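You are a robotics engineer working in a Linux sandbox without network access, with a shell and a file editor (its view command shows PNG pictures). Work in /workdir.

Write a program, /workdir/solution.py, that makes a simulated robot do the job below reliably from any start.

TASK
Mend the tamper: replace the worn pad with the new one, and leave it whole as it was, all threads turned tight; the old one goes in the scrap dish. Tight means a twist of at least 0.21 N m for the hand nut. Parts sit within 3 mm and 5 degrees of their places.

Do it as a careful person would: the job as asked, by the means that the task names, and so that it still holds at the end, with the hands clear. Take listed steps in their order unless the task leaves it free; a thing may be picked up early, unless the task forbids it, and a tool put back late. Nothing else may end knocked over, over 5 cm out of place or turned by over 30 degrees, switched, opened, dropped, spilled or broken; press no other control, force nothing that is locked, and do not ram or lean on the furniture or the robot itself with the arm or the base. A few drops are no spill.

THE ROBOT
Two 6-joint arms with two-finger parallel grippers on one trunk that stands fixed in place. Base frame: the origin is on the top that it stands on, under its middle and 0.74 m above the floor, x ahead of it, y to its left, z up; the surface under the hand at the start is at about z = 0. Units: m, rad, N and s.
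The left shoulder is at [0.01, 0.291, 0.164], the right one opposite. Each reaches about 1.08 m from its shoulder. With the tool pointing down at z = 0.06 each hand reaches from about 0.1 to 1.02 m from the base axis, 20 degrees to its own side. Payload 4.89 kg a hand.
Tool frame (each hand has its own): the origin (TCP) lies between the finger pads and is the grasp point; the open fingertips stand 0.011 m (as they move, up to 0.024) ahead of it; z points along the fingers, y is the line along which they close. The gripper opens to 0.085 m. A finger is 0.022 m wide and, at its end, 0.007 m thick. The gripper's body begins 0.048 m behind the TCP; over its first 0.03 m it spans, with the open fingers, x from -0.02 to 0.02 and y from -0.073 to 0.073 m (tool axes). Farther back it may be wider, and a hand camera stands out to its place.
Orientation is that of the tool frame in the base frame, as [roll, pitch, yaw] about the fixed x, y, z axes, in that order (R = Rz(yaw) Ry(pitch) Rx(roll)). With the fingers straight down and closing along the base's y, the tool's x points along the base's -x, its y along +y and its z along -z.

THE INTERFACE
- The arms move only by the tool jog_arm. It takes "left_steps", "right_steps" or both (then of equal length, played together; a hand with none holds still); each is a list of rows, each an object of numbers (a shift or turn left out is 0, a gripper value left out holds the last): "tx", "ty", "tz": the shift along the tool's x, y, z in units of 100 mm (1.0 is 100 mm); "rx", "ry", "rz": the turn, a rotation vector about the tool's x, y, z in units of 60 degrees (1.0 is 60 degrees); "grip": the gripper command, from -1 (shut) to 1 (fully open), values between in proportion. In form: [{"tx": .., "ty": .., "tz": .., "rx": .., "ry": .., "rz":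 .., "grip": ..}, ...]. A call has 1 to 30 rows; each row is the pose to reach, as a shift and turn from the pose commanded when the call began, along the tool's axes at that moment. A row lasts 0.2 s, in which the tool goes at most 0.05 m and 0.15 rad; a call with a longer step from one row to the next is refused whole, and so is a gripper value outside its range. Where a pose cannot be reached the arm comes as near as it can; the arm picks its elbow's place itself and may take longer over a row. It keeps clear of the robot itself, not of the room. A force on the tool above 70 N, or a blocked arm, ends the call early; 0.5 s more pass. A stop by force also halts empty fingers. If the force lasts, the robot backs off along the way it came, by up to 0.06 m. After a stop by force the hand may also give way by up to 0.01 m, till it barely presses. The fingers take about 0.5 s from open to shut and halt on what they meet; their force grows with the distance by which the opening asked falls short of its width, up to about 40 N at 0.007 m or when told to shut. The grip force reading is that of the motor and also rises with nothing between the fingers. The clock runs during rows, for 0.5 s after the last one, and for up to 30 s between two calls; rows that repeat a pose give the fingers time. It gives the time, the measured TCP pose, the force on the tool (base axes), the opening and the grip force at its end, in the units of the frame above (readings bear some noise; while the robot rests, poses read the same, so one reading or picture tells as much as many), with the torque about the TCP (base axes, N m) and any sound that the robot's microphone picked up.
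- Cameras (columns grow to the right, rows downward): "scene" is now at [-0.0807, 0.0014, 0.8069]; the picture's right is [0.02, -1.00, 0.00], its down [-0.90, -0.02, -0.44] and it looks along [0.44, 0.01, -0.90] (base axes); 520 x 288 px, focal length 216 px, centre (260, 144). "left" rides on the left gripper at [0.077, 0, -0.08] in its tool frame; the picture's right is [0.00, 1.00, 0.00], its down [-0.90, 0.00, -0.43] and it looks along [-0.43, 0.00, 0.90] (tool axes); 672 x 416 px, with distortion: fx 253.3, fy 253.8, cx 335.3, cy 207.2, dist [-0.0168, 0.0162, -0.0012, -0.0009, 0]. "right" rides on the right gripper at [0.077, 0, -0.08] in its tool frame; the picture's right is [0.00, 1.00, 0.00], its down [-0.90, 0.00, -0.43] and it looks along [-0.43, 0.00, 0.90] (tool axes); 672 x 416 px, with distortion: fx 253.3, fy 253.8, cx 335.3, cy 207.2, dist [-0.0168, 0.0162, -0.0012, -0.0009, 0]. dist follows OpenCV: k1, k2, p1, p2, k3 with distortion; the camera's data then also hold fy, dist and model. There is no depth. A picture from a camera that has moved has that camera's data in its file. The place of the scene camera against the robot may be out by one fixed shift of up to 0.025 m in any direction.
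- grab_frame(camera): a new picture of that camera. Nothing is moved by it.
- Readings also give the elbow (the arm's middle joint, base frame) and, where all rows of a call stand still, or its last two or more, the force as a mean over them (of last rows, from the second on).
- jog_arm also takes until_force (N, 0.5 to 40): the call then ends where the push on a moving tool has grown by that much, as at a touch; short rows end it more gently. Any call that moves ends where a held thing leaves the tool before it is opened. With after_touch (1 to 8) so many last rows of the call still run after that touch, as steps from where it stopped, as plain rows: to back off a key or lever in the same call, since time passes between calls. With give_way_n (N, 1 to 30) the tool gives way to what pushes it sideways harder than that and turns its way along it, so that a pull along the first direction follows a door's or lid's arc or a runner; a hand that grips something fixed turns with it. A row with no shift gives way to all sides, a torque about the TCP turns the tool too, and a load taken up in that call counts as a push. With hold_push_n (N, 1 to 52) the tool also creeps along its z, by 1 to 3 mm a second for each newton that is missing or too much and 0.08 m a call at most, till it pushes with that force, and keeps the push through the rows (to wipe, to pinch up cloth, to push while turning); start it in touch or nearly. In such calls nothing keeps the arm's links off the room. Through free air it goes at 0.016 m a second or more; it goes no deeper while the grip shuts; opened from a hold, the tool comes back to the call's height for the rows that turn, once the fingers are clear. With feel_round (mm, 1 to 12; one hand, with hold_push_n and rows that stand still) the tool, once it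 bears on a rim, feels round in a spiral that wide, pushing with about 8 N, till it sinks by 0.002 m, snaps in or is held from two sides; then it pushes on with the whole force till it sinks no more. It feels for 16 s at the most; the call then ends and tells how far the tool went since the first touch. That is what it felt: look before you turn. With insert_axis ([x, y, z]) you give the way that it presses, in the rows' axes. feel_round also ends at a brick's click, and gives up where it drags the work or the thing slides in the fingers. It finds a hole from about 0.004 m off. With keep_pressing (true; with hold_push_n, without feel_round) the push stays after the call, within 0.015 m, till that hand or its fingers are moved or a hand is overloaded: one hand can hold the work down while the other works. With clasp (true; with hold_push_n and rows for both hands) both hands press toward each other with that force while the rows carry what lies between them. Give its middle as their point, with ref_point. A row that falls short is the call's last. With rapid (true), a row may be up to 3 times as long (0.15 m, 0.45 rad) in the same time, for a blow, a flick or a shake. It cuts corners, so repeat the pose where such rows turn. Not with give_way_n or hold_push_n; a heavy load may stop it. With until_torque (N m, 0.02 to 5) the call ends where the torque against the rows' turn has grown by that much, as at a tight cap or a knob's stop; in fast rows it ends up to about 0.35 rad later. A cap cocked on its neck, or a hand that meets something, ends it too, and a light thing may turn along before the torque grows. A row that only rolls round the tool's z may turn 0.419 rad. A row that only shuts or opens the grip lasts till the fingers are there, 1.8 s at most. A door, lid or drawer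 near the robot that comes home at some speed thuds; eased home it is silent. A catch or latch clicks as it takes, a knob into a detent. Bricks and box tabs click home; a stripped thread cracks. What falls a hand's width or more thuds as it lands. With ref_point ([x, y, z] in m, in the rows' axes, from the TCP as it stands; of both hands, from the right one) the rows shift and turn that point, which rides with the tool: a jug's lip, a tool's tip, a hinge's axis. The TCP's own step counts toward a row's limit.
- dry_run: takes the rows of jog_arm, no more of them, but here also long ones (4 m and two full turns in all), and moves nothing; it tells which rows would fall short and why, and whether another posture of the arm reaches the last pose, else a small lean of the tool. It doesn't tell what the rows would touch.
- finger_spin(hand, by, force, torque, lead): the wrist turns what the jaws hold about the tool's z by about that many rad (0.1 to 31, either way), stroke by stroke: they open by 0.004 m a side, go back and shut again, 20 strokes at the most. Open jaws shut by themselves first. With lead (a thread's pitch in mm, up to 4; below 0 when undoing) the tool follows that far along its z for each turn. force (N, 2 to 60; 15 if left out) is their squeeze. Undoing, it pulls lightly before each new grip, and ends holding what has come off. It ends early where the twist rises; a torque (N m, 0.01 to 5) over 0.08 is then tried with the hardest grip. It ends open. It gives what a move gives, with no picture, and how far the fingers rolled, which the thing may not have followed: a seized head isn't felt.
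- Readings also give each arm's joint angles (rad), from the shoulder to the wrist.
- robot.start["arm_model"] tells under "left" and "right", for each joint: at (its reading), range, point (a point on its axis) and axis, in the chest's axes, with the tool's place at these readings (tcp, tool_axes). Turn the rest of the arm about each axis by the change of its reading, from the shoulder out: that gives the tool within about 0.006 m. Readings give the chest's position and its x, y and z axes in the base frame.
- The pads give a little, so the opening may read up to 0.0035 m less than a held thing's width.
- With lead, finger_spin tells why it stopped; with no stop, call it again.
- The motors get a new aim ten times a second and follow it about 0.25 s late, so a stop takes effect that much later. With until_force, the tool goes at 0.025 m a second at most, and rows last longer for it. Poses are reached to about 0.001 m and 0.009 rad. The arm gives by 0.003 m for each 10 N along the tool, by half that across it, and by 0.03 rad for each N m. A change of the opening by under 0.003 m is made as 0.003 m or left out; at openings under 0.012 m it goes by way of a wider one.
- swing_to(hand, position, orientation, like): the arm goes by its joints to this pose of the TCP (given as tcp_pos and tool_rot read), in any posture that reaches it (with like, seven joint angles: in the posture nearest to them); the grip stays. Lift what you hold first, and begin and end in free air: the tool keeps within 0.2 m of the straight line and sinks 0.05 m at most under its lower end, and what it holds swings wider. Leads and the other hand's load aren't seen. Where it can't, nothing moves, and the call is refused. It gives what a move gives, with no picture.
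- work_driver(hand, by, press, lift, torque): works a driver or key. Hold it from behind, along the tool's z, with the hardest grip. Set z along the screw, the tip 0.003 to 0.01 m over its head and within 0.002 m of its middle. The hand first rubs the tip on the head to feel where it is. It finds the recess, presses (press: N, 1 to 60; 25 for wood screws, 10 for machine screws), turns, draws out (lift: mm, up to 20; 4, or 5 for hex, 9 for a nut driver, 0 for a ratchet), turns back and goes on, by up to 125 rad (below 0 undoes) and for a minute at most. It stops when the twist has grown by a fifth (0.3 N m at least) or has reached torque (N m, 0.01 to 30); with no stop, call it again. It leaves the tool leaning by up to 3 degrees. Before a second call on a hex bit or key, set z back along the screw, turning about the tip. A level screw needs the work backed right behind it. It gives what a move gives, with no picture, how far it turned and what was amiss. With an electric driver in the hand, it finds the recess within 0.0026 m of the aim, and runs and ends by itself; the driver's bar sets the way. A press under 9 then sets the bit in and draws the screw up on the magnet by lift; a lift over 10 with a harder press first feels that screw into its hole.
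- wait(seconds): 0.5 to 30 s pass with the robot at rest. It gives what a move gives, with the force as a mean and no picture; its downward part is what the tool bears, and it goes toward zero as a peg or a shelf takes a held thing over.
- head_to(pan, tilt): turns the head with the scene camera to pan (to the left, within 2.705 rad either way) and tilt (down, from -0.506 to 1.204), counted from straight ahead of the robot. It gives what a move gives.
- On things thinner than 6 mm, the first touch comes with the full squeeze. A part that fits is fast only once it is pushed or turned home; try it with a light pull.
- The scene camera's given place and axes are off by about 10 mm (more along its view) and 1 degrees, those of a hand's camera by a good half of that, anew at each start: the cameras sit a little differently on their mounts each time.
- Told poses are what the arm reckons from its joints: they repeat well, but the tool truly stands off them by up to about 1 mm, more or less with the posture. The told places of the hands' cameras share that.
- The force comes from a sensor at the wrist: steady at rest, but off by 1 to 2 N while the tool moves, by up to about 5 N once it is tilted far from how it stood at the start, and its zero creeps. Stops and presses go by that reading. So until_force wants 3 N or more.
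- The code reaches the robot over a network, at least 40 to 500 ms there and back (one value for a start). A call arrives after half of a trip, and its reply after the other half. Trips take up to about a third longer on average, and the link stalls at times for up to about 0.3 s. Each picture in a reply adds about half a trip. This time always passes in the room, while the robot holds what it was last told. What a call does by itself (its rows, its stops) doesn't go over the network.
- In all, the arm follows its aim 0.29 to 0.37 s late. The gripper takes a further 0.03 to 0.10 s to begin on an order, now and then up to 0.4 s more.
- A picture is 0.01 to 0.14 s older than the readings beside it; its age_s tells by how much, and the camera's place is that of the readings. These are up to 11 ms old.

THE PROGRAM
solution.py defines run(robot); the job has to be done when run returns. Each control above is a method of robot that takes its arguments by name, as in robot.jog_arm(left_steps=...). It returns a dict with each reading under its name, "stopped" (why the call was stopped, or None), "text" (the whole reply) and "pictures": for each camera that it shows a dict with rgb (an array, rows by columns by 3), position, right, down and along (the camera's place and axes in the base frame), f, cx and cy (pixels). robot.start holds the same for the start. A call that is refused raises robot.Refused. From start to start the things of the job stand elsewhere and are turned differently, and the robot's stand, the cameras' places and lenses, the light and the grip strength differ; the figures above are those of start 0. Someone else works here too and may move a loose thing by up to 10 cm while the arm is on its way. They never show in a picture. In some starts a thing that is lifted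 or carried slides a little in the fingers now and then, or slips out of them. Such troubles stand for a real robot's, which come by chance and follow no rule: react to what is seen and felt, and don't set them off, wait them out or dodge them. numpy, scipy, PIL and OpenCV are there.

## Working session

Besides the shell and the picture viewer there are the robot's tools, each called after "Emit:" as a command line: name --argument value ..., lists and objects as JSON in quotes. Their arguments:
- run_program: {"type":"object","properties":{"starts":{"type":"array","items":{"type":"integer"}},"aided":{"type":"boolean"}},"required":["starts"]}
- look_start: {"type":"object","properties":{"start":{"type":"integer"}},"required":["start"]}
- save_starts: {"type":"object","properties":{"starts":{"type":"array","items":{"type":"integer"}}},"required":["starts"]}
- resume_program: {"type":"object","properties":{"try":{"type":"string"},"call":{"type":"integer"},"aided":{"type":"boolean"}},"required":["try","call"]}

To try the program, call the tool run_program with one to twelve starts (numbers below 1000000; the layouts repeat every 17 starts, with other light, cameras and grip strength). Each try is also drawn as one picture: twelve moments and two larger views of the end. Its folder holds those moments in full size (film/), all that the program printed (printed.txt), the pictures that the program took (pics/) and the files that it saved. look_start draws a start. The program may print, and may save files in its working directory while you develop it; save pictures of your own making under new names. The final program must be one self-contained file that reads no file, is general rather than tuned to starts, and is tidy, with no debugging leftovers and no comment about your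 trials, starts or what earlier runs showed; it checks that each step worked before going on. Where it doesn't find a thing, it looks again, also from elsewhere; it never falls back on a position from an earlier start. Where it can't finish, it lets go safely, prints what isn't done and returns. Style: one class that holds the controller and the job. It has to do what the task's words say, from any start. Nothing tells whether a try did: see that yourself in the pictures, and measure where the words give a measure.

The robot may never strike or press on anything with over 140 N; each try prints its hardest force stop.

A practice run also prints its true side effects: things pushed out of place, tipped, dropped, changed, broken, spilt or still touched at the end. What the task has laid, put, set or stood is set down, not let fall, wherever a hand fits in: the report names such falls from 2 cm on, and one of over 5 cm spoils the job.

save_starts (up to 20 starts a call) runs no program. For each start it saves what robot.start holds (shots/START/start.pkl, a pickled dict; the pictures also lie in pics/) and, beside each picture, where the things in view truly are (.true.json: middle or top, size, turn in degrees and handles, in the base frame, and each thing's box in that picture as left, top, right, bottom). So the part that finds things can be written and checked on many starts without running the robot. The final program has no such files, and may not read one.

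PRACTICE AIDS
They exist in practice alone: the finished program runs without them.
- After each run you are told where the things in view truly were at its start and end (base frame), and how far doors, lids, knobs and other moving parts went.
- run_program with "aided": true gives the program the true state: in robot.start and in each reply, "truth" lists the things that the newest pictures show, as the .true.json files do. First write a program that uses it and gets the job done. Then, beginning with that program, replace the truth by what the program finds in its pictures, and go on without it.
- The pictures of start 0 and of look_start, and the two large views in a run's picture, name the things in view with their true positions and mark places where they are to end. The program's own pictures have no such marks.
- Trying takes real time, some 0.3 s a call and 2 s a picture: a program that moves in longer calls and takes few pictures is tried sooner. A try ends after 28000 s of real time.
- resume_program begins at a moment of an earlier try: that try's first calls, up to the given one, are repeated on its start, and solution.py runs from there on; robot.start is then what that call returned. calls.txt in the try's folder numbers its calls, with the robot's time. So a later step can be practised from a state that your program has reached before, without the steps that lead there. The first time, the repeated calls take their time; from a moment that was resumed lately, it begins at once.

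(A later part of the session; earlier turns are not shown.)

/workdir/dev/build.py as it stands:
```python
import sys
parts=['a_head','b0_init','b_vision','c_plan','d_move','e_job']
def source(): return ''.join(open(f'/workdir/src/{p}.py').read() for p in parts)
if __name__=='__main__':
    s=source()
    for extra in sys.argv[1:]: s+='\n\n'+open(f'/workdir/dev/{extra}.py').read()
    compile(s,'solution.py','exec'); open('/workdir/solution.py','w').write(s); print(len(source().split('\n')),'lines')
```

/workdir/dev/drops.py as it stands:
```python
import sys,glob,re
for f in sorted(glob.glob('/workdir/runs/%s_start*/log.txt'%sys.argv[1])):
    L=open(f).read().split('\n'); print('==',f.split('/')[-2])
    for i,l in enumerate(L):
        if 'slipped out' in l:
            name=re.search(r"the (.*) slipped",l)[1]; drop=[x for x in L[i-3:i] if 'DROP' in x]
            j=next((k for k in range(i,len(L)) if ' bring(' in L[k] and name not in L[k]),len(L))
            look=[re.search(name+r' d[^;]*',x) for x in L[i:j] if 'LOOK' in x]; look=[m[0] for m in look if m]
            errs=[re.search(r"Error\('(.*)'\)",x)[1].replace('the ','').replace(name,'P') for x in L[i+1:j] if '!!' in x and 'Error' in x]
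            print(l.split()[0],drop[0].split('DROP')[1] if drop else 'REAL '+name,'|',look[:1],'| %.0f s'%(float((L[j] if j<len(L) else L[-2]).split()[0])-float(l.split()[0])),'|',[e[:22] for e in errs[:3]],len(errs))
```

Emit:
run_program --starts '[83,84,85,86,87,88,89,90,91,92,93,94]' --aided true

```text
start 83: the program ran to its end; ended at 634 s after 315 calls; force stops 0; side effects: none; picture: runs/020_start83/film.png
truly, at the start (base frame, m): setting plate middle [0.263, 0.018, 0.059], turned -130.0 degrees; pad middle [0.317, 0.082, 0.046], turned -130.0 degrees; pad middle [0.281, 0.039, 0.046], turned -130.0 degrees; pad middle [0.271, 0.246, 0.031], turned -53.0 degrees; guide bar middle [0.263, 0.018, 0.058], turned -130.0 degrees; top bar middle [0.263, 0.018, 0.095], turned -130.0 degrees; hand nut middle [0.35, 0.12, 0.11], turned -130.0 degrees; hand nut middle [0.175, -0.085, 0.11], turned -130.0 degrees; worn pad middle [0.244, -0.004, 0.046], turned -130.0 degrees; scrap dish top [0.238, -0.269, 0.004], turned -79.0 degrees; tamper leaflet middle [0.576, 0.036, 0.133], turned -106.0 degrees
truly, at the end (base frame, m): setting plate middle [0.262, 0.018, 0.059], turned -130.0 degrees; pad middle [0.317, 0.082, 0.046], turned -130.0 degrees; pad middle [0.281, 0.039, 0.046], turned -130.0 degrees; pad middle [0.271, 0.246, 0.031], turned -53.0 degrees; pad middle [0.208, -0.046, 0.046], turned -130.0 degrees; guide bar middle [0.164, 0.096, 0.006], turned -108.0 degrees; top bar middle [0.331, -0.048, 0.007], turned -130.0 degrees; spacer middle [0.355, 0.217, 0.012], turned -130.0 degrees; hand nut middle [0.426, 0.169, 0.009], turned -80.0 degrees; hand nut middle [0.356, -0.166, 0.009], turned -114.0 degrees;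 worn pad middle [0.244, -0.004, 0.046], turned -130.0 degrees; scrap dish top [0.238, -0.269, 0.004], turned -79.0 degrees
Stopped: the guide bar slipped out of the fingers. Not done: take the tamper apart, put the worn pad in the scrap dish, fit the new pad, build the tamper up.
t=634 7 setbacks

start 84: the program ran to its end; ended at 1640 s after 576 calls; force stops 0; side effects: none; picture: runs/020_start84/film.png
truly, at the start (base frame, m): setting plate middle [0.218, 0.095, 0.059], turned -85.0 degrees; pad middle [0.211, 0.178, 0.046], turned -85.0 degrees; pad middle [0.216, 0.123, 0.046], turned -85.0 degrees; pad middle [0.358, 0.065, 0.031], turned 3.0 degrees; pad middle [0.226, 0.011, 0.046], turned -85.0 degrees; guide bar middle [0.218, 0.095, 0.058], turned -85.0 degrees; top bar middle [0.218, 0.095, 0.095], turned -85.0 degrees; hand nut middle [0.206, 0.229, 0.11], turned -85.0 degrees; hand nut middle [0.23, -0.04, 0.11], turned -85.0 degrees; worn pad middle [0.221, 0.067, 0.046], turned -85.0 degrees; scrap dish top [0.185, -0.243, 0.004], turned -75.0 degrees; tamper leaflet middle [0.595, -0.036, 0.133], turned -91.0 degrees; guide bushes carton middle [0.645, 0.57, 0.03], turned -86.0 degrees
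truly, at the end (base frame, m): setting plate middle [0.218, 0.095, 0.059], turned -85.0 degrees; pad middle [0.211, 0.178, 0.046], turned -85.0 degrees; pad middle [0.216, 0.123, 0.046], turned -85.0 degrees; pad middle [0.358, 0.065, 0.031], turned 3.0 degrees; pad middle [0.226, 0.011, 0.046], turned -85.0 degrees; guide bar middle [0.218, 0.095, 0.058], turned -85.0 degrees; top bar middle [0.278, 0.117, 0.014], turned -85.0 degrees; spacer middle [0.206, 0.229, 0.076], turned -85.0 degrees; spacer middle [0.23, -0.04, 0.076], turned -85.0 degrees; hand nut middle [0.429, 0.145, 0.009], turned -67.0 degrees; hand nut middle [0.308, -0.12, 0.009], turned 10.0 degrees; worn pad middle [0.221, 0.067, 0.046], turned -85.0 degrees; scrap dish top [0.185, -0.243, 0.004], turned -75.0 degrees
Stopped: the fingers did not close on the top bar. Not done: take the tamper apart, put the worn pad in the scrap dish, fit the new pad, build the tamper up.
t=1640 6 setbacks

start 85: the program ran to its end; ended at 1684 s after 560 calls; force stops 0; side effects: th worn was dropped, not set down; picture: runs/020_start85/film.png
truly, at the start (base frame, m): setting plate middle [0.267, 0.028, 0.059], turned -120.0 degrees; pad middle [0.309, 0.101, 0.046], turned -120.0 degrees; pad middle [0.281, 0.052, 0.046], turned -120.0 degrees; pad middle [0.138, 0.306, 0.031], turned 80.0 degrees; pad middle [0.226, -0.045, 0.046], turned -120.0 degrees; guide bar middle [0.267, 0.028, 0.058], turned -120.0 degrees; top bar middle [0.267, 0.028, 0.095], turned -120.0 degrees; spacer middle [0.334, 0.145, 0.076], turned -120.0 degrees; hand nut middle [0.334, 0.145, 0.11], turned -120.0 degrees; hand nut middle [0.2, -0.09, 0.11], turned -120.0 degrees; worn pad middle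 [0.254, 0.003, 0.046], turned -120.0 degrees; scrap dish top [0.259, -0.265, 0.004], turned -112.0 degrees; tamper leaflet middle [0.562, 0.147, 0.133], turned -104.0 degrees; scrap dish middle [0.259, -0.265, 0.013], turned -112.0 degrees
truly, at the end (base frame, m): 
Stopped: the fingers did not close on the worn pad. Not done: put the worn pad in the scrap dish, fit the new pad, build the tamper up.
t=1684 11 setbacks

start 86: the program ran to its end; ended at 1913 s after 856 calls; force stops 0; side effects: none; picture: runs/020_start86/film.png
truly, at the start (base frame, m): setting plate middle [0.267, 0.038, 0.059], turned -67.0 degrees; pad middle [0.233, 0.115, 0.046], turned -67.0 degrees; pad middle [0.255, 0.063, 0.046], turned -67.0 degrees; pad middle [0.31, 0.251, 0.031], turned 33.0 degrees; pad middle [0.3, -0.04, 0.046], turned -67.0 degrees; guide bar middle [0.267, 0.038, 0.058], turned -67.0 degrees; top bar middle [0.267, 0.038, 0.095], turned -67.0 degrees; spacer middle [0.32, -0.086, 0.076], turned -67.0 degrees; hand nut middle [0.213, 0.161, 0.11], turned -67.0 degrees; hand nut middle [0.32, -0.086, 0.11], turned -67.0 degrees; worn pad middle [0.278, 0.012, 0.046], turned -67.0 degrees; scrap dish top [0.357, -0.246, 0.004], turned -89.0 degrees; tamper leaflet middle [0.541, 0.189, 0.133], turned -92.0 degrees; scrap dish middle [0.357, -0.246, 0.013], turned -89.0 degrees
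truly, at the end (base frame, m): setting plate middle [0.266, 0.037, 0.059], turned -66.0 degrees; pad middle [0.232, 0.114, 0.046], turned -66.0 degrees; pad middle [0.254, 0.063, 0.046], turned -66.0 degrees; pad middle [0.277, 0.012, 0.046], turned 0.0 degrees; pad middle [0.3, -0.039, 0.046], turned -66.0 degrees; guide bar middle [0.266, 0.037, 0.058], turned -66.0 degrees; top bar middle [0.265, 0.037, 0.095], turned -66.0 degrees; hand nut middle [0.211, 0.161, 0.11], turned 111.0 degrees; hand nut middle [0.32, -0.086, 0.11], turned -173.0 degrees; worn pad middle [0.355, -0.244, 0.035], turned -84.0 degrees; scrap dish top [0.357, -0.246, 0.004], turned -89.0 degrees
The tamper is mended.
t=1913 13 setbacks

start 87: the program ran to its end; ended at 1311 s after 473 calls; force stops 0; side effects: th worn was dropped, not set down; picture: runs/020_start87/film.png
truly, at the start (base frame, m): setting plate middle [0.278, 0.047, 0.059], turned -106.0 degrees; pad middle [0.301, 0.127, 0.046], turned -106.0 degrees; pad middle [0.285, 0.074, 0.046], turned -106.0 degrees; pad middle [0.27, 0.348, 0.031], turned 84.0 degrees; pad middle [0.255, -0.034, 0.046], turned -106.0 degrees; guide bar middle [0.278, 0.047, 0.058], turned -106.0 degrees; top bar middle [0.278, 0.047, 0.095], turned -106.0 degrees; hand nut middle [0.314, 0.177, 0.11], turned -106.0 degrees; hand nut middle [0.241, -0.083, 0.11], turned -106.0 degrees; worn pad middle [0.27, 0.02, 0.046], turned -106.0 degrees; scrap dish top [0.281, -0.226, 0.004], turned -101.0 degrees; tamper leaflet middle [0.528, 0.144, 0.133], turned -93.0 degrees; scrap dish middle [0.281, -0.226, 0.013], turned -101.0 degrees
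truly, at the end (base frame, m): setting plate middle [0.278, 0.047, 0.059], turned -106.0 degrees; pad middle [0.3, 0.127, 0.046], turned -106.0 degrees; pad middle [0.286, 0.074, 0.046], turned -106.0 degrees; pad middle [0.27, 0.348, 0.031], turned 84.0 degrees; pad middle [0.255, -0.034, 0.046], turned -106.0 degrees; guide bar middle [0.356, 0.002, 0.006], turned -106.0 degrees; top bar middle [0.164, 0.073, 0.007], turned -106.0 degrees; spacer middle [0.38, 0.218, 0.012], turned -106.0 degrees; spacer middle [0.164, -0.144, 0.012], turned -106.0 degrees; hand nut middle [0.332, 0.264, 0.009], turned 21.0 degrees; hand nut middle [0.428, -0.144, 0.009], turned 143.0 degrees; worn pad middle [0.213, 0.1, 0.016], turned -155.0 degrees; scrap dish top [0.281, -0.226, 0.004], turned -101.0 degrees
Stopped: no way to grip the worn pad. Not done: put the worn pad in the scrap dish, fit the new pad, build the tamper up.
t=1311 7 setbacks

start 88: the program ran to its end; ended at 1409 s after 678 calls; force stops 0; side effects: none; picture: runs/020_start88/film.png
truly, at the start (base frame, m): setting plate middle [0.406, 0.088, 0.059], turned -91.0 degrees; pad middle [0.408, 0.172, 0.046], turned -91.0 degrees; pad middle [0.407, 0.116, 0.046], turned -91.0 degrees; pad middle [0.27, 0.17, 0.031], turned -134.0 degrees; pad middle [0.404, 0.004, 0.046], turned -91.0 degrees; guide bar middle [0.406, 0.088, 0.058], turned -91.0 degrees; top bar middle [0.406, 0.088, 0.095], turned -91.0 degrees; hand nut middle [0.409, 0.223, 0.11], turned -91.0 degrees; hand nut middle [0.403, -0.047, 0.11], turned -91.0 degrees; worn pad middle [0.406, 0.06, 0.046], turned -91.0 degrees; scrap dish top [0.265, -0.095, 0.004], turned -107.0 degrees; tamper leaflet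 middle [0.66, 0.188, 0.133], turned -92.0 degrees; scrap dish middle [0.265, -0.095, 0.013], turned -107.0 degrees
truly, at the end (base frame, m): setting plate middle [0.406, 0.088, 0.059], turned -91.0 degrees; pad middle [0.408, 0.172, 0.046], turned -91.0 degrees; pad middle [0.406, 0.116, 0.046], turned -91.0 degrees; pad middle [0.404, 0.061, 0.046], turned -102.0 degrees; pad middle [0.403, 0.004, 0.046], turned -91.0 degrees; guide bar middle [0.405, 0.089, 0.058], turned -91.0 degrees; top bar middle [0.405, 0.089, 0.095], turned -91.0 degrees; spacer middle [0.409, 0.223, 0.076], turned -125.0 degrees; spacer middle [0.403, -0.046, 0.076], turned -107.0 degrees; hand nut middle [0.409, 0.223, 0.11], turned 156.0 degrees; hand nut middle [0.402, -0.047, 0.11], turned 36.0 degrees; worn pad middle [0.266, -0.095, 0.035], turned -102.0 degrees; scrap dish top [0.265, -0.095, 0.004], turned -107.0 degrees
The tamper is mended.
t=1409 6 setbacks

start 89: the program ran to its end; ended at 1765 s after 542 calls; force stops 0; side effects: th worn was dropped, not set down; picture: runs/020_start89/film.png
truly, at the start (base frame, m): setting plate middle [0.228, 0.056, 0.059], turned -116.0 degrees; pad middle [0.265, 0.132, 0.046], turned -116.0 degrees; pad middle [0.24, 0.081, 0.046], turned -116.0 degrees; pad middle [0.35, 0.288, 0.031], turned 98.0 degrees; pad middle [0.191, -0.019, 0.046], turned -116.0 degrees; guide bar middle [0.228, 0.056, 0.058], turned -116.0 degrees; top bar middle [0.228, 0.056, 0.095], turned -116.0 degrees; hand nut middle [0.288, 0.177, 0.11], turned -116.0 degrees; hand nut middle [0.168, -0.065, 0.11], turned -116.0 degrees; worn pad middle [0.215, 0.031, 0.046], turned -116.0 degrees; scrap dish top [0.309,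 -0.259, 0.004], turned -108.0 degrees; tamper leaflet middle [0.523, 0.009, 0.133], turned -98.0 degrees; scrap dish middle [0.309, -0.259, 0.013], turned -108.0 degrees
truly, at the end (base frame, m): setting plate middle [0.228, 0.056, 0.059], turned -116.0 degrees; pad middle [0.265, 0.132, 0.046], turned -116.0 degrees; pad middle [0.24, 0.081, 0.046], turned -116.0 degrees; pad middle [0.35, 0.288, 0.031], turned 98.0 degrees; pad middle [0.191, -0.019, 0.046], turned -116.0 degrees; guide bar middle [0.163, 0.145, 0.006], turned -116.0 degrees; top bar middle [0.331, 0.023, 0.007], turned -116.0 degrees; spacer middle [0.379, -0.024, 0.012], turned -146.0 degrees; spacer middle [0.14, -0.145, 0.012], turned -116.0 degrees; hand nut middle [0.212, -0.168, 0.009], turned 7.0 degrees; hand nut middle [0.244, -0.081, 0.009], turned 36.0 degrees; worn pad middle [0.199, 0.061, 0.031], turned 161.0 degrees; scrap dish top [0.309, -0.259, 0.004], turned -108.0 degrees
Stopped: no way to grip the worn pad. Not done: put the worn pad in the scrap dish, fit the new pad, build the tamper up.
t=1765 9 setbacks

start 90: the program ran to its end; ended at 4020 s after 859 calls; force stops 0; side effects: none; picture: runs/020_start90/film.png
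truly, at the start (base frame, m): setting plate middle [0.334, 0.064, 0.059], turned -102.0 degrees; pad middle [0.352, 0.147, 0.046], turned -102.0 degrees; pad middle [0.34, 0.092, 0.046], turned -102.0 degrees; pad middle [0.339, 0.287, 0.031], turned -51.0 degrees; pad middle [0.317, -0.018, 0.046], turned -102.0 degrees; guide bar middle [0.334, 0.064, 0.058], turned -102.0 degrees; top bar middle [0.334, 0.064, 0.095], turned -102.0 degrees; spacer middle [0.362, 0.196, 0.076], turned -102.0 degrees; hand nut middle [0.362, 0.196, 0.11], turned -102.0 degrees; hand nut middle [0.307, -0.068, 0.11], turned -102.0 degrees; worn pad middle [0.329, 0.037, 0.046], turned -102.0 degrees; scrap dish top [0.33, -0.231, 0.004], turned -57.0 degrees; tamper leaflet middle [0.6, -0.014, 0.133], turned -78.0 degrees; scrap dish middle [0.33, -0.231, 0.013], turned -57.0 degrees
truly, at the end (base frame, m): 
Stopped: the fingers did not close on the new pad. Not done: fit the new pad, build the tamper up.
t=4020 11 setbacks

start 91: the program ran to its end; ended at 1433 s after 655 calls; force stops 0; side effects: none; picture: runs/020_start91/film.png
truly, at the start (base frame, m): setting plate middle [0.278, 0.18, 0.059], turned -55.0 degrees; pad middle [0.23, 0.249, 0.046], turned -55.0 degrees; pad middle [0.262, 0.203, 0.046], turned -55.0 degrees; pad middle [0.2, 0.447, 0.031], turned 5.0 degrees; pad middle [0.326, 0.111, 0.046], turned -55.0 degrees; guide bar middle [0.278, 0.18, 0.058], turned -55.0 degrees; top bar middle [0.278, 0.18, 0.095], turned -55.0 degrees; hand nut middle [0.201, 0.291, 0.11], turned -55.0 degrees; hand nut middle [0.355, 0.069, 0.11], turned -55.0 degrees; worn pad middle [0.294, 0.157, 0.046], turned -55.0 degrees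; scrap dish top [0.121, -0.188, 0.004], turned -105.0 degrees; tamper leaflet middle [0.585, 0.047, 0.133], turned -94.0 degrees
truly, at the end (base frame, m): setting plate middle [0.277, 0.179, 0.059], turned -55.0 degrees; pad middle [0.229, 0.248, 0.046], turned -55.0 degrees; pad middle [0.26, 0.202, 0.046], turned -56.0 degrees; pad middle [0.293, 0.156, 0.046], turned -22.0 degrees; pad middle [0.324, 0.11, 0.046], turned -55.0 degrees; guide bar middle [0.276, 0.179, 0.058], turned -55.0 degrees; top bar middle [0.277, 0.178, 0.095], turned -55.0 degrees; spacer middle [0.2, 0.29, 0.076], turned -55.0 degrees; spacer middle [0.353, 0.068, 0.076], turned -54.0 degrees; hand nut middle [0.2, 0.29, 0.11], turned -46.0 degrees; hand nut middle [0.353, 0.068, 0.11], turned 144.0 degrees; worn pad middle [0.123, -0.188, 0.02], turned -106.0 degrees; scrap dish top [0.121, -0.188, 0.004], turned -105.0 degrees
The tamper is mended.
t=1433 3 setbacks

start 92: the program ran to its end; ended at 689 s after 357 calls; force stops 0; side effects: none; picture: runs/020_start92/film.png
truly, at the start (base frame, m): setting plate middle [0.278, 0.042, 0.059], turned -126.0 degrees; pad middle [0.222, 0.291, 0.031], turned -103.0 degrees; guide bar middle [0.278, 0.042, 0.058], turned -126.0 degrees; top bar middle [0.278, 0.042, 0.095], turned -126.0 degrees; hand nut middle [0.358, 0.151, 0.11], turned -126.0 degrees; hand nut middle [0.198, -0.067, 0.11], turned -126.0 degrees; scrap dish top [0.243, -0.215, 0.004], turned -77.0 degrees; tamper leaflet middle [0.579, -0.03, 0.133], turned -73.0 degrees
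truly, at the end (base frame, m): setting plate middle [0.278, 0.042, 0.059], turned -126.0 degrees; pad middle [0.327, 0.11, 0.046], turned -126.0 degrees; pad middle [0.295, 0.065, 0.046], turned -126.0 degrees; pad middle [0.222, 0.291, 0.031], turned -103.0 degrees; pad middle [0.228, -0.026, 0.046], turned -126.0 degrees; guide bar middle [0.331, -0.003, 0.006], turned -128.0 degrees; top bar middle [0.188, 0.095, 0.007], turned -126.0 degrees; spacer middle [0.356, 0.263, 0.012], turned -126.0 degrees; spacer middle [0.309, -0.076, 0.012], turned -125.0 degrees; hand nut middle [0.429, 0.215, 0.009], turned -110.0 degrees; hand nut middle [0.117, -0.12, 0.009], turned -76.0 degrees; worn pad middle [0.261, 0.02, 0.046], turned -126.0 degrees; scrap dish top [0.243, -0.215, 0.004], turned -77.0 degrees
Stopped: no way to grip the guide bar. Not done: take the tamper apart, put the worn pad in the scrap dish, fit the new pad, build the tamper up.
t=689 7 setbacks

start 93: the program ran to its end; ended at 2571 s after 615 calls; force stops 0; side effects: th nut on the floor; picture: runs/020_start93/film.png
truly, at the start (base frame, m): setting plate middle [0.262, 0.09, 0.059], turned -163.0 degrees; pad middle [0.342, 0.115, 0.046], turned -163.0 degrees; pad middle [0.289, 0.098, 0.046], turned -163.0 degrees; guide bar middle [0.262, 0.09, 0.058], turned -163.0 degrees; top bar middle [0.262, 0.09, 0.095], turned -163.0 degrees; spacer middle [0.391, 0.13, 0.076], turned -163.0 degrees; hand nut middle [0.391, 0.13, 0.11], turned -163.0 degrees; hand nut middle [0.133, 0.051, 0.11], turned -163.0 degrees; scrap dish top [0.223, -0.179, 0.004], turned -114.0 degrees; tamper leaflet middle [0.603, 0.14, 0.133], turned -81.0 degrees; guide bushes carton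 middle [0.695, 0.57, 0.03], turned -86.0 degrees
truly, at the end (base frame, m): setting plate middle [0.262, 0.09, 0.059], turned -163.0 degrees; pad middle [0.342, 0.115, 0.046], turned -163.0 degrees; pad middle [0.195, 0.409, 0.031], turned -46.0 degrees; guide bar middle [0.262, 0.09, 0.058], turned -163.0 degrees; top bar middle [0.262, 0.09, 0.095], turned -163.0 degrees; spacer middle [0.391, 0.13, 0.076], turned -163.0 degrees; hand nut middle [0.403, -0.073, 0.009], turned 127.0 degrees; scrap dish top [0.223, -0.179, 0.004], turned -114.0 degrees
Stopped: the fingers did not close on the hand nut. Not done: take the tamper apart, put the worn pad in the scrap dish, fit the new pad, build the tamper up.
t=2571 8 setbacks

start 94: the program ran to its end; ended at 1390 s after 523 calls; force stops 0; side effects: th worn was dropped, not set down; picture: runs/020_start94/film.png
truly, at the start (base frame, m): setting plate middle [0.249, -0.04, 0.059], turned -26.0 degrees; pad middle [0.305, 0.108, 0.031], turned 91.0 degrees; guide bar middle [0.249, -0.04, 0.058], turned -26.0 degrees; top bar middle [0.249, -0.04, 0.095], turned -26.0 degrees; spacer middle [0.371, -0.098, 0.076], turned -26.0 degrees; hand nut middle [0.128, 0.019, 0.11], turned -26.0 degrees; hand nut middle [0.371, -0.098, 0.11], turned -26.0 degrees; scrap dish top [0.251, -0.349, 0.004], turned -94.0 degrees; tamper leaflet middle [0.601, -0.151, 0.133], turned -109.0 degrees; scrap dish middle [0.251, -0.349, 0.013], turned -94.0 degrees
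truly, at the end (base frame, m): setting plate middle [0.249, -0.04, 0.059], turned -25.0 degrees; pad middle [0.174, -0.004, 0.046], turned -25.0 degrees; pad middle [0.224, -0.028, 0.046], turned -25.0 degrees; pad middle [0.305, 0.108, 0.031], turned 91.0 degrees; pad middle [0.325, -0.076, 0.046], turned -25.0 degrees; guide bar middle [0.235, 0.072, 0.006], turned -25.0 degrees; top bar middle [0.237, -0.169, 0.007], turned -26.0 degrees; spacer middle [0.332, 0.194, 0.012], turned -33.0 degrees; hand nut middle [0.236, 0.168, 0.009], turned 80.0 degrees; hand nut middle [0.452, -0.12, 0.009], turned 101.0 degrees; worn pad middle [0.24, -0.161, 0.022], turned -26.0 degrees; scrap dish top [0.251, -0.349, 0.004], turned -94.0 degrees
Stopped: the fingers did not close on the worn pad. Not done: put the worn pad in the scrap dish, fit the new pad, build the tamper up.
t=1390 11 setbacks
```

```bash
cd /workdir; python3 dev/build.py; python3 dev/drops.py 020 | cut -c1-230
```

```text
1328 lines
== 020_start83
223.0  hand nut row 7 of 29 | ['hand nut d(6.6 0.7 0.5) y0.0 t0'] | 157 s | [] 0
500.5  guide bar row 4 of 10 | ['guide bar d(9.9 -6.4 0.0) y-7.3 t0'] | 128 s | ['fingers met something ', 'fingers met something ', 'fingers met something '] 5
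622.3  guide bar row 3 of 29 | [] | 6 s | [] 0
== 020_start84
435.9  top bar row 3 of 12 | ['top bar d(23.6 -35.9 7.0) y0.1 t30'] | 1199 s | ['fingers did not close ', 'fingers did not close ', 'fingers did not close '] 5
== 020_start85
296.5  hand nut row 0 of 29 | ['hand nut d(-5.2 10.3 0.5) y0.0 t0'] | 452 s | ['P slipped out of finge', 'P slipped out of finge', 'P slipped out of finge'] 4
324.0  hand nut row 4 of 29 | ['hand nut d(-5.2 10.3 0.5) y0.0 t0'] | 425 s | ['P slipped out of finge', 'P slipped out of finge', 'no way to grip P'] 3
474.1  hand nut row 5 of 29 | ['hand nut d(-1.9 5.2 0.5) y0.0 t0'] | 275 s | ['P slipped out of finge', 'no way to grip P'] 2
504.9  hand nut row 3 of 29 | ['hand nut d(-1.5 66.5 0.5) y0.0 t180'] | 244 s | ['no way to grip P'] 1
910.5  worn pad row 13 of 14 | [] | 769 s | ['P slipped out of finge', 'P slipped out of finge', 'fingers did not close '] 5
972.4  worn pad row 2 of 8 | [] | 707 s | ['P slipped out of finge', 'fingers did not close ', 'fingers did not close '] 4
1075.1  worn pad row 5 of 8 | [] | 604 s | ['fingers did not close ', 'fingers did not close ', 'fingers did not close '] 3
== 020_start86
218.4  hand nut row 0 of 12 | ['hand nut d(-0.4 -0.4 109.5) y0.0 t0'] | 372 s | ['P sticks', 'P sticks'] 2
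610.0  top bar row 5 of 13 | ['top bar d(11.9 8.9 -0.0) y7.5 t0'] | 28 s | [] 0
656.7  spacer row 5 of 7 | ['spacer d(-81.3 27.1 -1.0) y0.0 t90'] | 136 s | [] 0
841.6  worn pad row 6 of 14 | ['worn pad d(0.2 -0.2 2.5) y0.0 t9'] | 36 s | [] 0
900.7  new pad row 0 of 2 | ['new pad d(1.3 -0.8 15.5) y0.0 t0'] | 94 s | ['P has to be stood on t'] 1
1071.7  spacer row 0 of 3 | ['spacer d(-0.8 -1.4 64.0) y0.0 t0'] | 541 s | ['P slipped out of finge', 'P has to be stood on t', 'P slipped out of finge'] 4
1406.9  spacer row 4 of 9 | ['spacer d(1.0 -0.6 -0.5) y0.0 t0'] | 205 s | ['P has to be stood on t', 'P slipped out of finge', 'P has to be stood on t'] 3
1466.5  spacer row 0 of 9 | ['spacer d(-2.7 6.0 -1.0) y0.0 t90'] | 146 s | ['P has to be stood on t'] 1
== 020_start87
385.9  top bar row 3 of 29 | [] | 33 s | [] 0
535.4  worn pad row 10 of 14 | ['worn pad d(0.2 -0.2 -1.3) y0.0 t111'] | 772 s | ['P slipped out of finge', 'no way to grip P', 'no way to grip P'] 5
558.9  worn pad row 0 of 9 | ['worn pad d(0.2 -0.2 -1.3) y0.0 t111'] | 748 s | ['no way to grip P', 'no way to grip P', 'no way to grip P'] 4
== 020_start88
365.0  top bar row 3 of 6 | [] | 53 s | [] 0
464.0  spacer row 3 of 9 | [] | 31 s | [] 0
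549.9  worn pad row 10 of 14 | ['worn pad d(-1.9 0.3 -0.1) y0.0 t0'] | 37 s | [] 0
606.0  new pad row 0 of 7 | ['new pad d(-33.7 24.1 0.5) y0.0 t0'] | 71 s | [] 0
696.1  guide bar row 0 of 7 | ['guide bar d(-1.9 -0.2 0.3) y0.6 t180'] | 63 s | [] 0
824.1  spacer row 7 of 8 | ['spacer d(-1.8 -0.5 64.0) y0.0 t0'] | 281 s | [] 0
== 020_start89
337.0  hand nut row 0 of 12 | ['hand nut d(-0.6 -0.9 109.5) y0.0 t0'] | 188 s | ['fingers did not close '] 1
635.2  guide bar row 4 of 10 | [] | 40 s | [] 0
697.5  worn pad row 0 of 9 | ['worn pad d(-2.2 -1.1 2.2) y0.0 t111'] | 1063 s | ['no way to grip P', 'no way to grip P', 'no way to grip P'] 5
== 020_start90
384.0  hand nut row 3 of 29 | ['hand nut d(26.8 45.2 0.5) y0.0 t180'] | 91 s | ['P slipped out of finge'] 1
415.3  hand nut row 7 of 29 | ['hand nut d(26.8 45.2 0.5) y0.0 t180'] | 59 s | [] 0
559.9  spacer row 6 of 9 | [] | 327 s | [] 0
909.1  guide bar row 0 of 13 | [] | 104 s | ['P slipped out of finge'] 1
964.6  guide bar row 3 of 10 | [] | 48 s | [] 0
1078.8  new pad row 8 of 11 | [] | 2936 s | ['fingers did not close ', 'fingers did not close ', 'fingers did not close '] 5
== 020_start91
343.8  hand nut row 0 of 29 | ['hand nut d(-32.7 -68.7 0.5) y0.0 t0'] | 64 s | [] 0
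555.1  worn pad row 0 of 11 | ['worn pad d(0.9 -1.1 -4.0) y0.0 t111'] | 99 s | [] 0
762.3  spacer row 0 of 3 | ['spacer d(1.5 1.0 64.0) y0.0 t0'] | 326 s | [] 0
== 020_start92
228.0  hand nut row 4 of 29 | [] | 161 s | [] 0
511.0  guide bar row 3 of 12 | ['guide bar d(12.4 19.8 0.0) y-13.4 t180'] | 173 s | ['no way to grip P', 'no way to grip P', 'no way to grip P'] 5
== 020_start93
224.0  hand nut row 0 of 7 | ['hand nut d(-2.6 33.3 109.5) y0.0 t0'] | 2342 s | ['P sticks', 'P slipped out of finge', 'fingers did not close '] 7
634.1  hand nut row 1 of 22 | ['hand nut d(-808.4 -1929.8 -733.5) y0.0 t90'] | 1932 s | ['fingers did not close ', 'fingers did not close ', 'fingers did not close '] 5
== 020_start94
281.2  hand nut row 4 of 29 | [] | 153 s | [] 0
454.4  top bar row 3 of 6 | [] | 60 s | [] 0
534.9  spacer row 0 of 8 | ['spacer d(-29.3 -24.8 64.0) y0.0 t0'] | 351 s | ['P slipped out of finge', 'P slipped out of finge'] 2
832.0  spacer row 5 of 9 | [] | 54 s | ['P slipped out of finge'] 1
850.3  spacer row 5 of 9 | [] | 35 s | [] 0
949.2  worn pad row 1 of 9 | ['worn pad d(-28.6 -34.7 -8.5) y0.0 t90'] | 436 s | ['fingers did not close ', 'fingers did not close ', 'fingers did not close '] 5
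```

```bash
cd /workdir; f(){ awk -v a=$2 -v b=$3 '$1>=a && $1<=b' runs/020_start$1/log.txt | grep -v "in_reach\|approach(<\|^ *[0-9.]* *\.\. " | cut -c1-170 | sed 's/  */ /g'; }; f 83 497 560; echo; f 92 508 560
```

```text
 497.0 rise(0.084, 0.01, until_force=15) -> False right <0.2639 0.0182 0.1613 h49.4 t0.1> F [0.2, 0.0, -0.9] T -0.02 g 0.0299
 497.0 lay_down(None)
 497.0 carry_to(None)
 497.0 DROP guide bar row 4 of 10
 500.5 recover()
 501.7 set_gap(0.04) -> None right <0.1880 0.0724 0.1901 h49.3 t0.2> F [0.2, 0.0, 0.5] T 0.0 g 0.04
 503.0 rise(0, 0.01, until_force=30) -> False right <0.1880 0.0724 0.1901 h49.3 t0.2> F [-0.1, -0.3, 0.2] T 0.01 g 0.04
 503.0 CALL 250
 503.0 bring(guide bar, None)
 503.0 reach_for(guide bar, None)
 506.1 set_gap(0.048) -> None right <0.1878 0.0721 0.2397 h49.3 t0.2> F [0.2, 0.1, -0.6] T -0.01 g 0.0481
 506.1 LOOK 35 call 254 guide bar d(9.9 -6.4 0.0) y-7.3 t0
 506.1 refine(guide bar, [view]) -> 0.838 <0.1987 0.0659 -0.0000 h-137.9 t0.0>
 508.6 move(<0.1987 0.0659 0.0855 h42.1 t0.0>) -> False right <0.1987 0.0657 0.0863 h42.0 t0.2> F [0.4, 0.1, 0.1] T 0.01 g 0.0481
 508.6 LOOK 36 call 256 
 508.6 refine(guide bar, [view view], 0.002) -> 0.9126 <0.1987 0.0663 -0.0000 h-137.9 t0.0>
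 513.0 settle(<0.1987 0.0663 0.0855 h42.1 t0.0>) -> None right <0.1986 0.0658 0.0853 h42.0 t0.2> F [0.2, 0.0, 0.2] T 0.02 g 0.0481
 516.4 rise(-0.0598, 0.01, until_force=8) -> True right <0.1989 0.0663 0.0298 h42.0 t0.2> F [0.1, -0.2, 1.0] T 0.03 g 0.0481
 516.4 !! reach_for(guide bar, None) RuntimeError('the fingers met something on their way to the guide bar')
 516.4 recover()
 517.5 set_gap(0.0481) -> None right <0.1989 0.0663 0.0298 h42.0 t0.2> F [0.0, -0.4, 0.5] T 0.04 g 0.0481
 524.1 rise(0.1402, 0.01, until_force=30) -> False right <0.1991 0.0664 0.1695 h42.0 t0.2> F [-0.1, -0.4, -0.6] T -0.01 g 0.0481
 524.1 CALL 262
 524.1 bring(guide bar, None)
 524.1 reach_for(guide bar, None)
 527.1 set_gap(0.048) -> None right <0.1991 0.0672 0.2399 h42.0 t0.2> F [-0.1, 0.1, -0.9] T 0.0 g 0.0481
 527.1 LOOK 37 call 266 
 527.1 refine(guide bar, [view]) -> 0.8566 <0.1988 0.0659 -0.0000 h-137.9 t0.0>
 529.4 move(<0.1988 0.0659 0.0855 h42.1 t0.0>) -> False right <0.1991 0.0657 0.0857 h42.0 t0.2> F [0.3, 0.1, 0.5] T 0.03 g 0.0481
 529.4 LOOK 38 call 268 
 529.4 refine(guide bar, [view view], 0.002) -> 0.8974 <0.1987 0.0662 -0.0000 h-137.9 t0.0>
 533.8 settle(<0.1987 0.0662 0.0855 h42.1 t0.0>) -> None right <0.1991 0.0656 0.0848 h42.0 t0.2> F [-0.2, 0.2, -0.4] T 0.03 g 0.0481
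 537.2 rise(-0.0593, 0.01, until_force=8) -> True right <0.1992 0.0653 0.0299 h42.0 t0.2> F [0.0, -0.4, 0.8] T 0.0 g 0.0481
 537.2 !! reach_for(guide bar, None) RuntimeError('the fingers met something on their way to the guide bar')
 537.2 recover()
 538.2 set_gap(0.0481) -> None right <0.1992 0.0653 0.0300 h42.0 t0.2> F [0.0, -0.4, 0.5] T -0.01 g 0.0481
 544.9 rise(0.14, 0.01, until_force=30) -> False right <0.1992 0.0656 0.1701 h42.0 t0.2> F [0.2, -0.1, -0.7] T -0.02 g 0.0481
 544.9 CALL 274
 544.9 bring(guide bar, None)
 544.9 reach_for(guide bar, None)
 544.9 park()
 556.0 set_gap(0.048) -> None left <0.1953 0.0664 0.2407 h41.9 t0.3> F [0.2, 0.5, 0.4] T 0.0 g 0.0483
 556.0 LOOK 39 call 279 
 556.0 refine(guide bar, [view]) -> 0.8136 <0.1974 0.0662 -0.0000 h-137.7 t0.0>
 558.4 move(<0.1974 0.0662 0.0855 h42.3 t0.0>) -> False left <0.1976 0.0666 0.0863 h42.4 t0.3> F [0.0, 0.2, 0.5] T 0.0 g 0.0483
 558.4 LOOK 40 call 281 
 558.4 refine(guide bar, [view view], 0.002) -> 0.8822 <0.1974 0.0664 -0.0000 h-137.6 t0.0>

 511.0 recover()
 512.3 set_gap(0.04) -> None left <0.3185 -0.0233 0.1895 h65.4 t0.4> F [0.0, -0.1, 0.6] T 0.01 g 0.0402
 513.6 rise(0, 0.01, until_force=30) -> False left <0.3185 -0.0233 0.1895 h65.4 t0.4> F [-0.1, -0.5, 0.6] T 0.01 g 0.0402
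 513.6 CALL 253
 513.6 bring(guide bar, None)
 513.6 reach_for(guide bar, None)
 513.6 find(guide bar)
 516.0 LOOK 35 call 256 guide bar d(12.4 19.8 0.0) y-13.4 t180; spacer d(1.0 -4.0 0.0) y0.0 t0
 518.5 LOOK 36 call 259 guide bar d(12.4 19.8 0.0) y-13.4 t180; spacer d(1.0 -4.0 0.0) y0.0 t0
 518.5 recognise(guide bar, [view view]) -> True <0.3316 -0.0017 0.0000 h-128.3 t0.0>
 518.5 find(guide bar) -> None <0.3316 -0.0017 0.0000 h-128.3 t0.0>
 518.5 find(guide bar)
 523.5 LOOK 37 call 262 guide bar d(-0.6 -1.3 0.0) y0.3 t180; spacer d(1.0 -4.0 0.0) y0.0 t0
 526.1 LOOK 38 call 265 guide bar d(-0.6 -1.3 0.0) y0.3 t180; spacer d(1.0 -4.0 0.0) y0.0 t0
 526.1 recognise(guide bar, [view view]) -> True <0.3318 -0.0017 0.0000 h-128.4 t0.0>
 526.1 find(guide bar) -> None <0.3318 -0.0017 0.0000 h-128.4 t0.0>
 526.1 find(guide bar)
 531.0 LOOK 39 call 268 guide bar d(-0.8 -1.3 0.0) y0.4 t180; spacer d(1.0 -4.0 0.0) y0.0 t0
 533.7 LOOK 40 call 271 guide bar d(-0.8 -1.3 0.0) y0.4 t180; spacer d(1.0 -4.0 0.0) y0.0 t0
 533.7 recognise(guide bar, [view view]) -> True <0.3321 -0.0019 0.0000 h-128.4 t0.0>
 533.7 find(guide bar) -> None <0.3321 -0.0019 0.0000 h-128.4 t0.0>
 533.7 !! reach_for(guide bar, None) RuntimeError('no way to grip the guide bar')
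 533.7 recover()
 536.8 set_gap(0.0402) -> None left <0.2686 0.0474 0.3006 h60.1 t0.4> F [0.4, -0.7, 0.5] T 0.01 g 0.0402
 538.1 rise(0, 0.01, until_force=30) -> False left <0.2686 0.0474 0.3006 h60.1 t0.4> F [0.5, -0.9, 0.7] T 0.01 g 0.0402
 538.1 CALL 273
 538.1 bring(guide bar, None)
 538.1 reach_for(guide bar, None)
 538.1 find(guide bar)
 543.1 LOOK 41 call 276 guide bar d(-1.1 -1.1 0.0) y0.4 t180; spacer d(1.0 -4.0 0.0) y0.0 t0
 546.6 LOOK 42 call 279 guide bar d(-1.1 -1.1 0.0) y0.4 t180; spacer d(1.0 -4.0 0.0) y0.0 t0
 546.6 recognise(guide bar, [view view]) -> True <0.3321 -0.0020 0.0000 h-128.4 t0.0>
 546.6 find(guide bar) -> None <0.3321 -0.0020 0.0000 h-128.4 t0.0>
 546.6 find(guide bar)
 552.4 LOOK 43 call 282 guide bar d(-1.1 -1.0 0.0) y0.4 t180; spacer d(1.0 -4.0 0.0) y0.0 t0
 556.8 LOOK 44 call 285 guide bar d(-1.1 -1.0 0.0) y0.4 t180; spacer d(1.0 -4.0 0.0) y0.0 t0
 556.8 recognise(guide bar, [view view]) -> True <0.3317 -0.0016 -0.0000 h-128.4 t0.0>
 556.8 find(guide bar) -> None <0.3317 -0.0016 -0.0000 h-128.4 t0.0>
 556.8 find(guide bar)
```

```bash
cd /workdir; ls; wc -l src/*.py solution.py
```

```text
dev
pics
runs
shots
solution.py
src
src_v1
start0
v
   376 src/a_head.py
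    79 src/b0_init.py
   194 src/b_vision.py
   174 src/c_plan.py
   106 src/d_move.py
   398 src/e_job.py
  1327 solution.py
  2654 total
```

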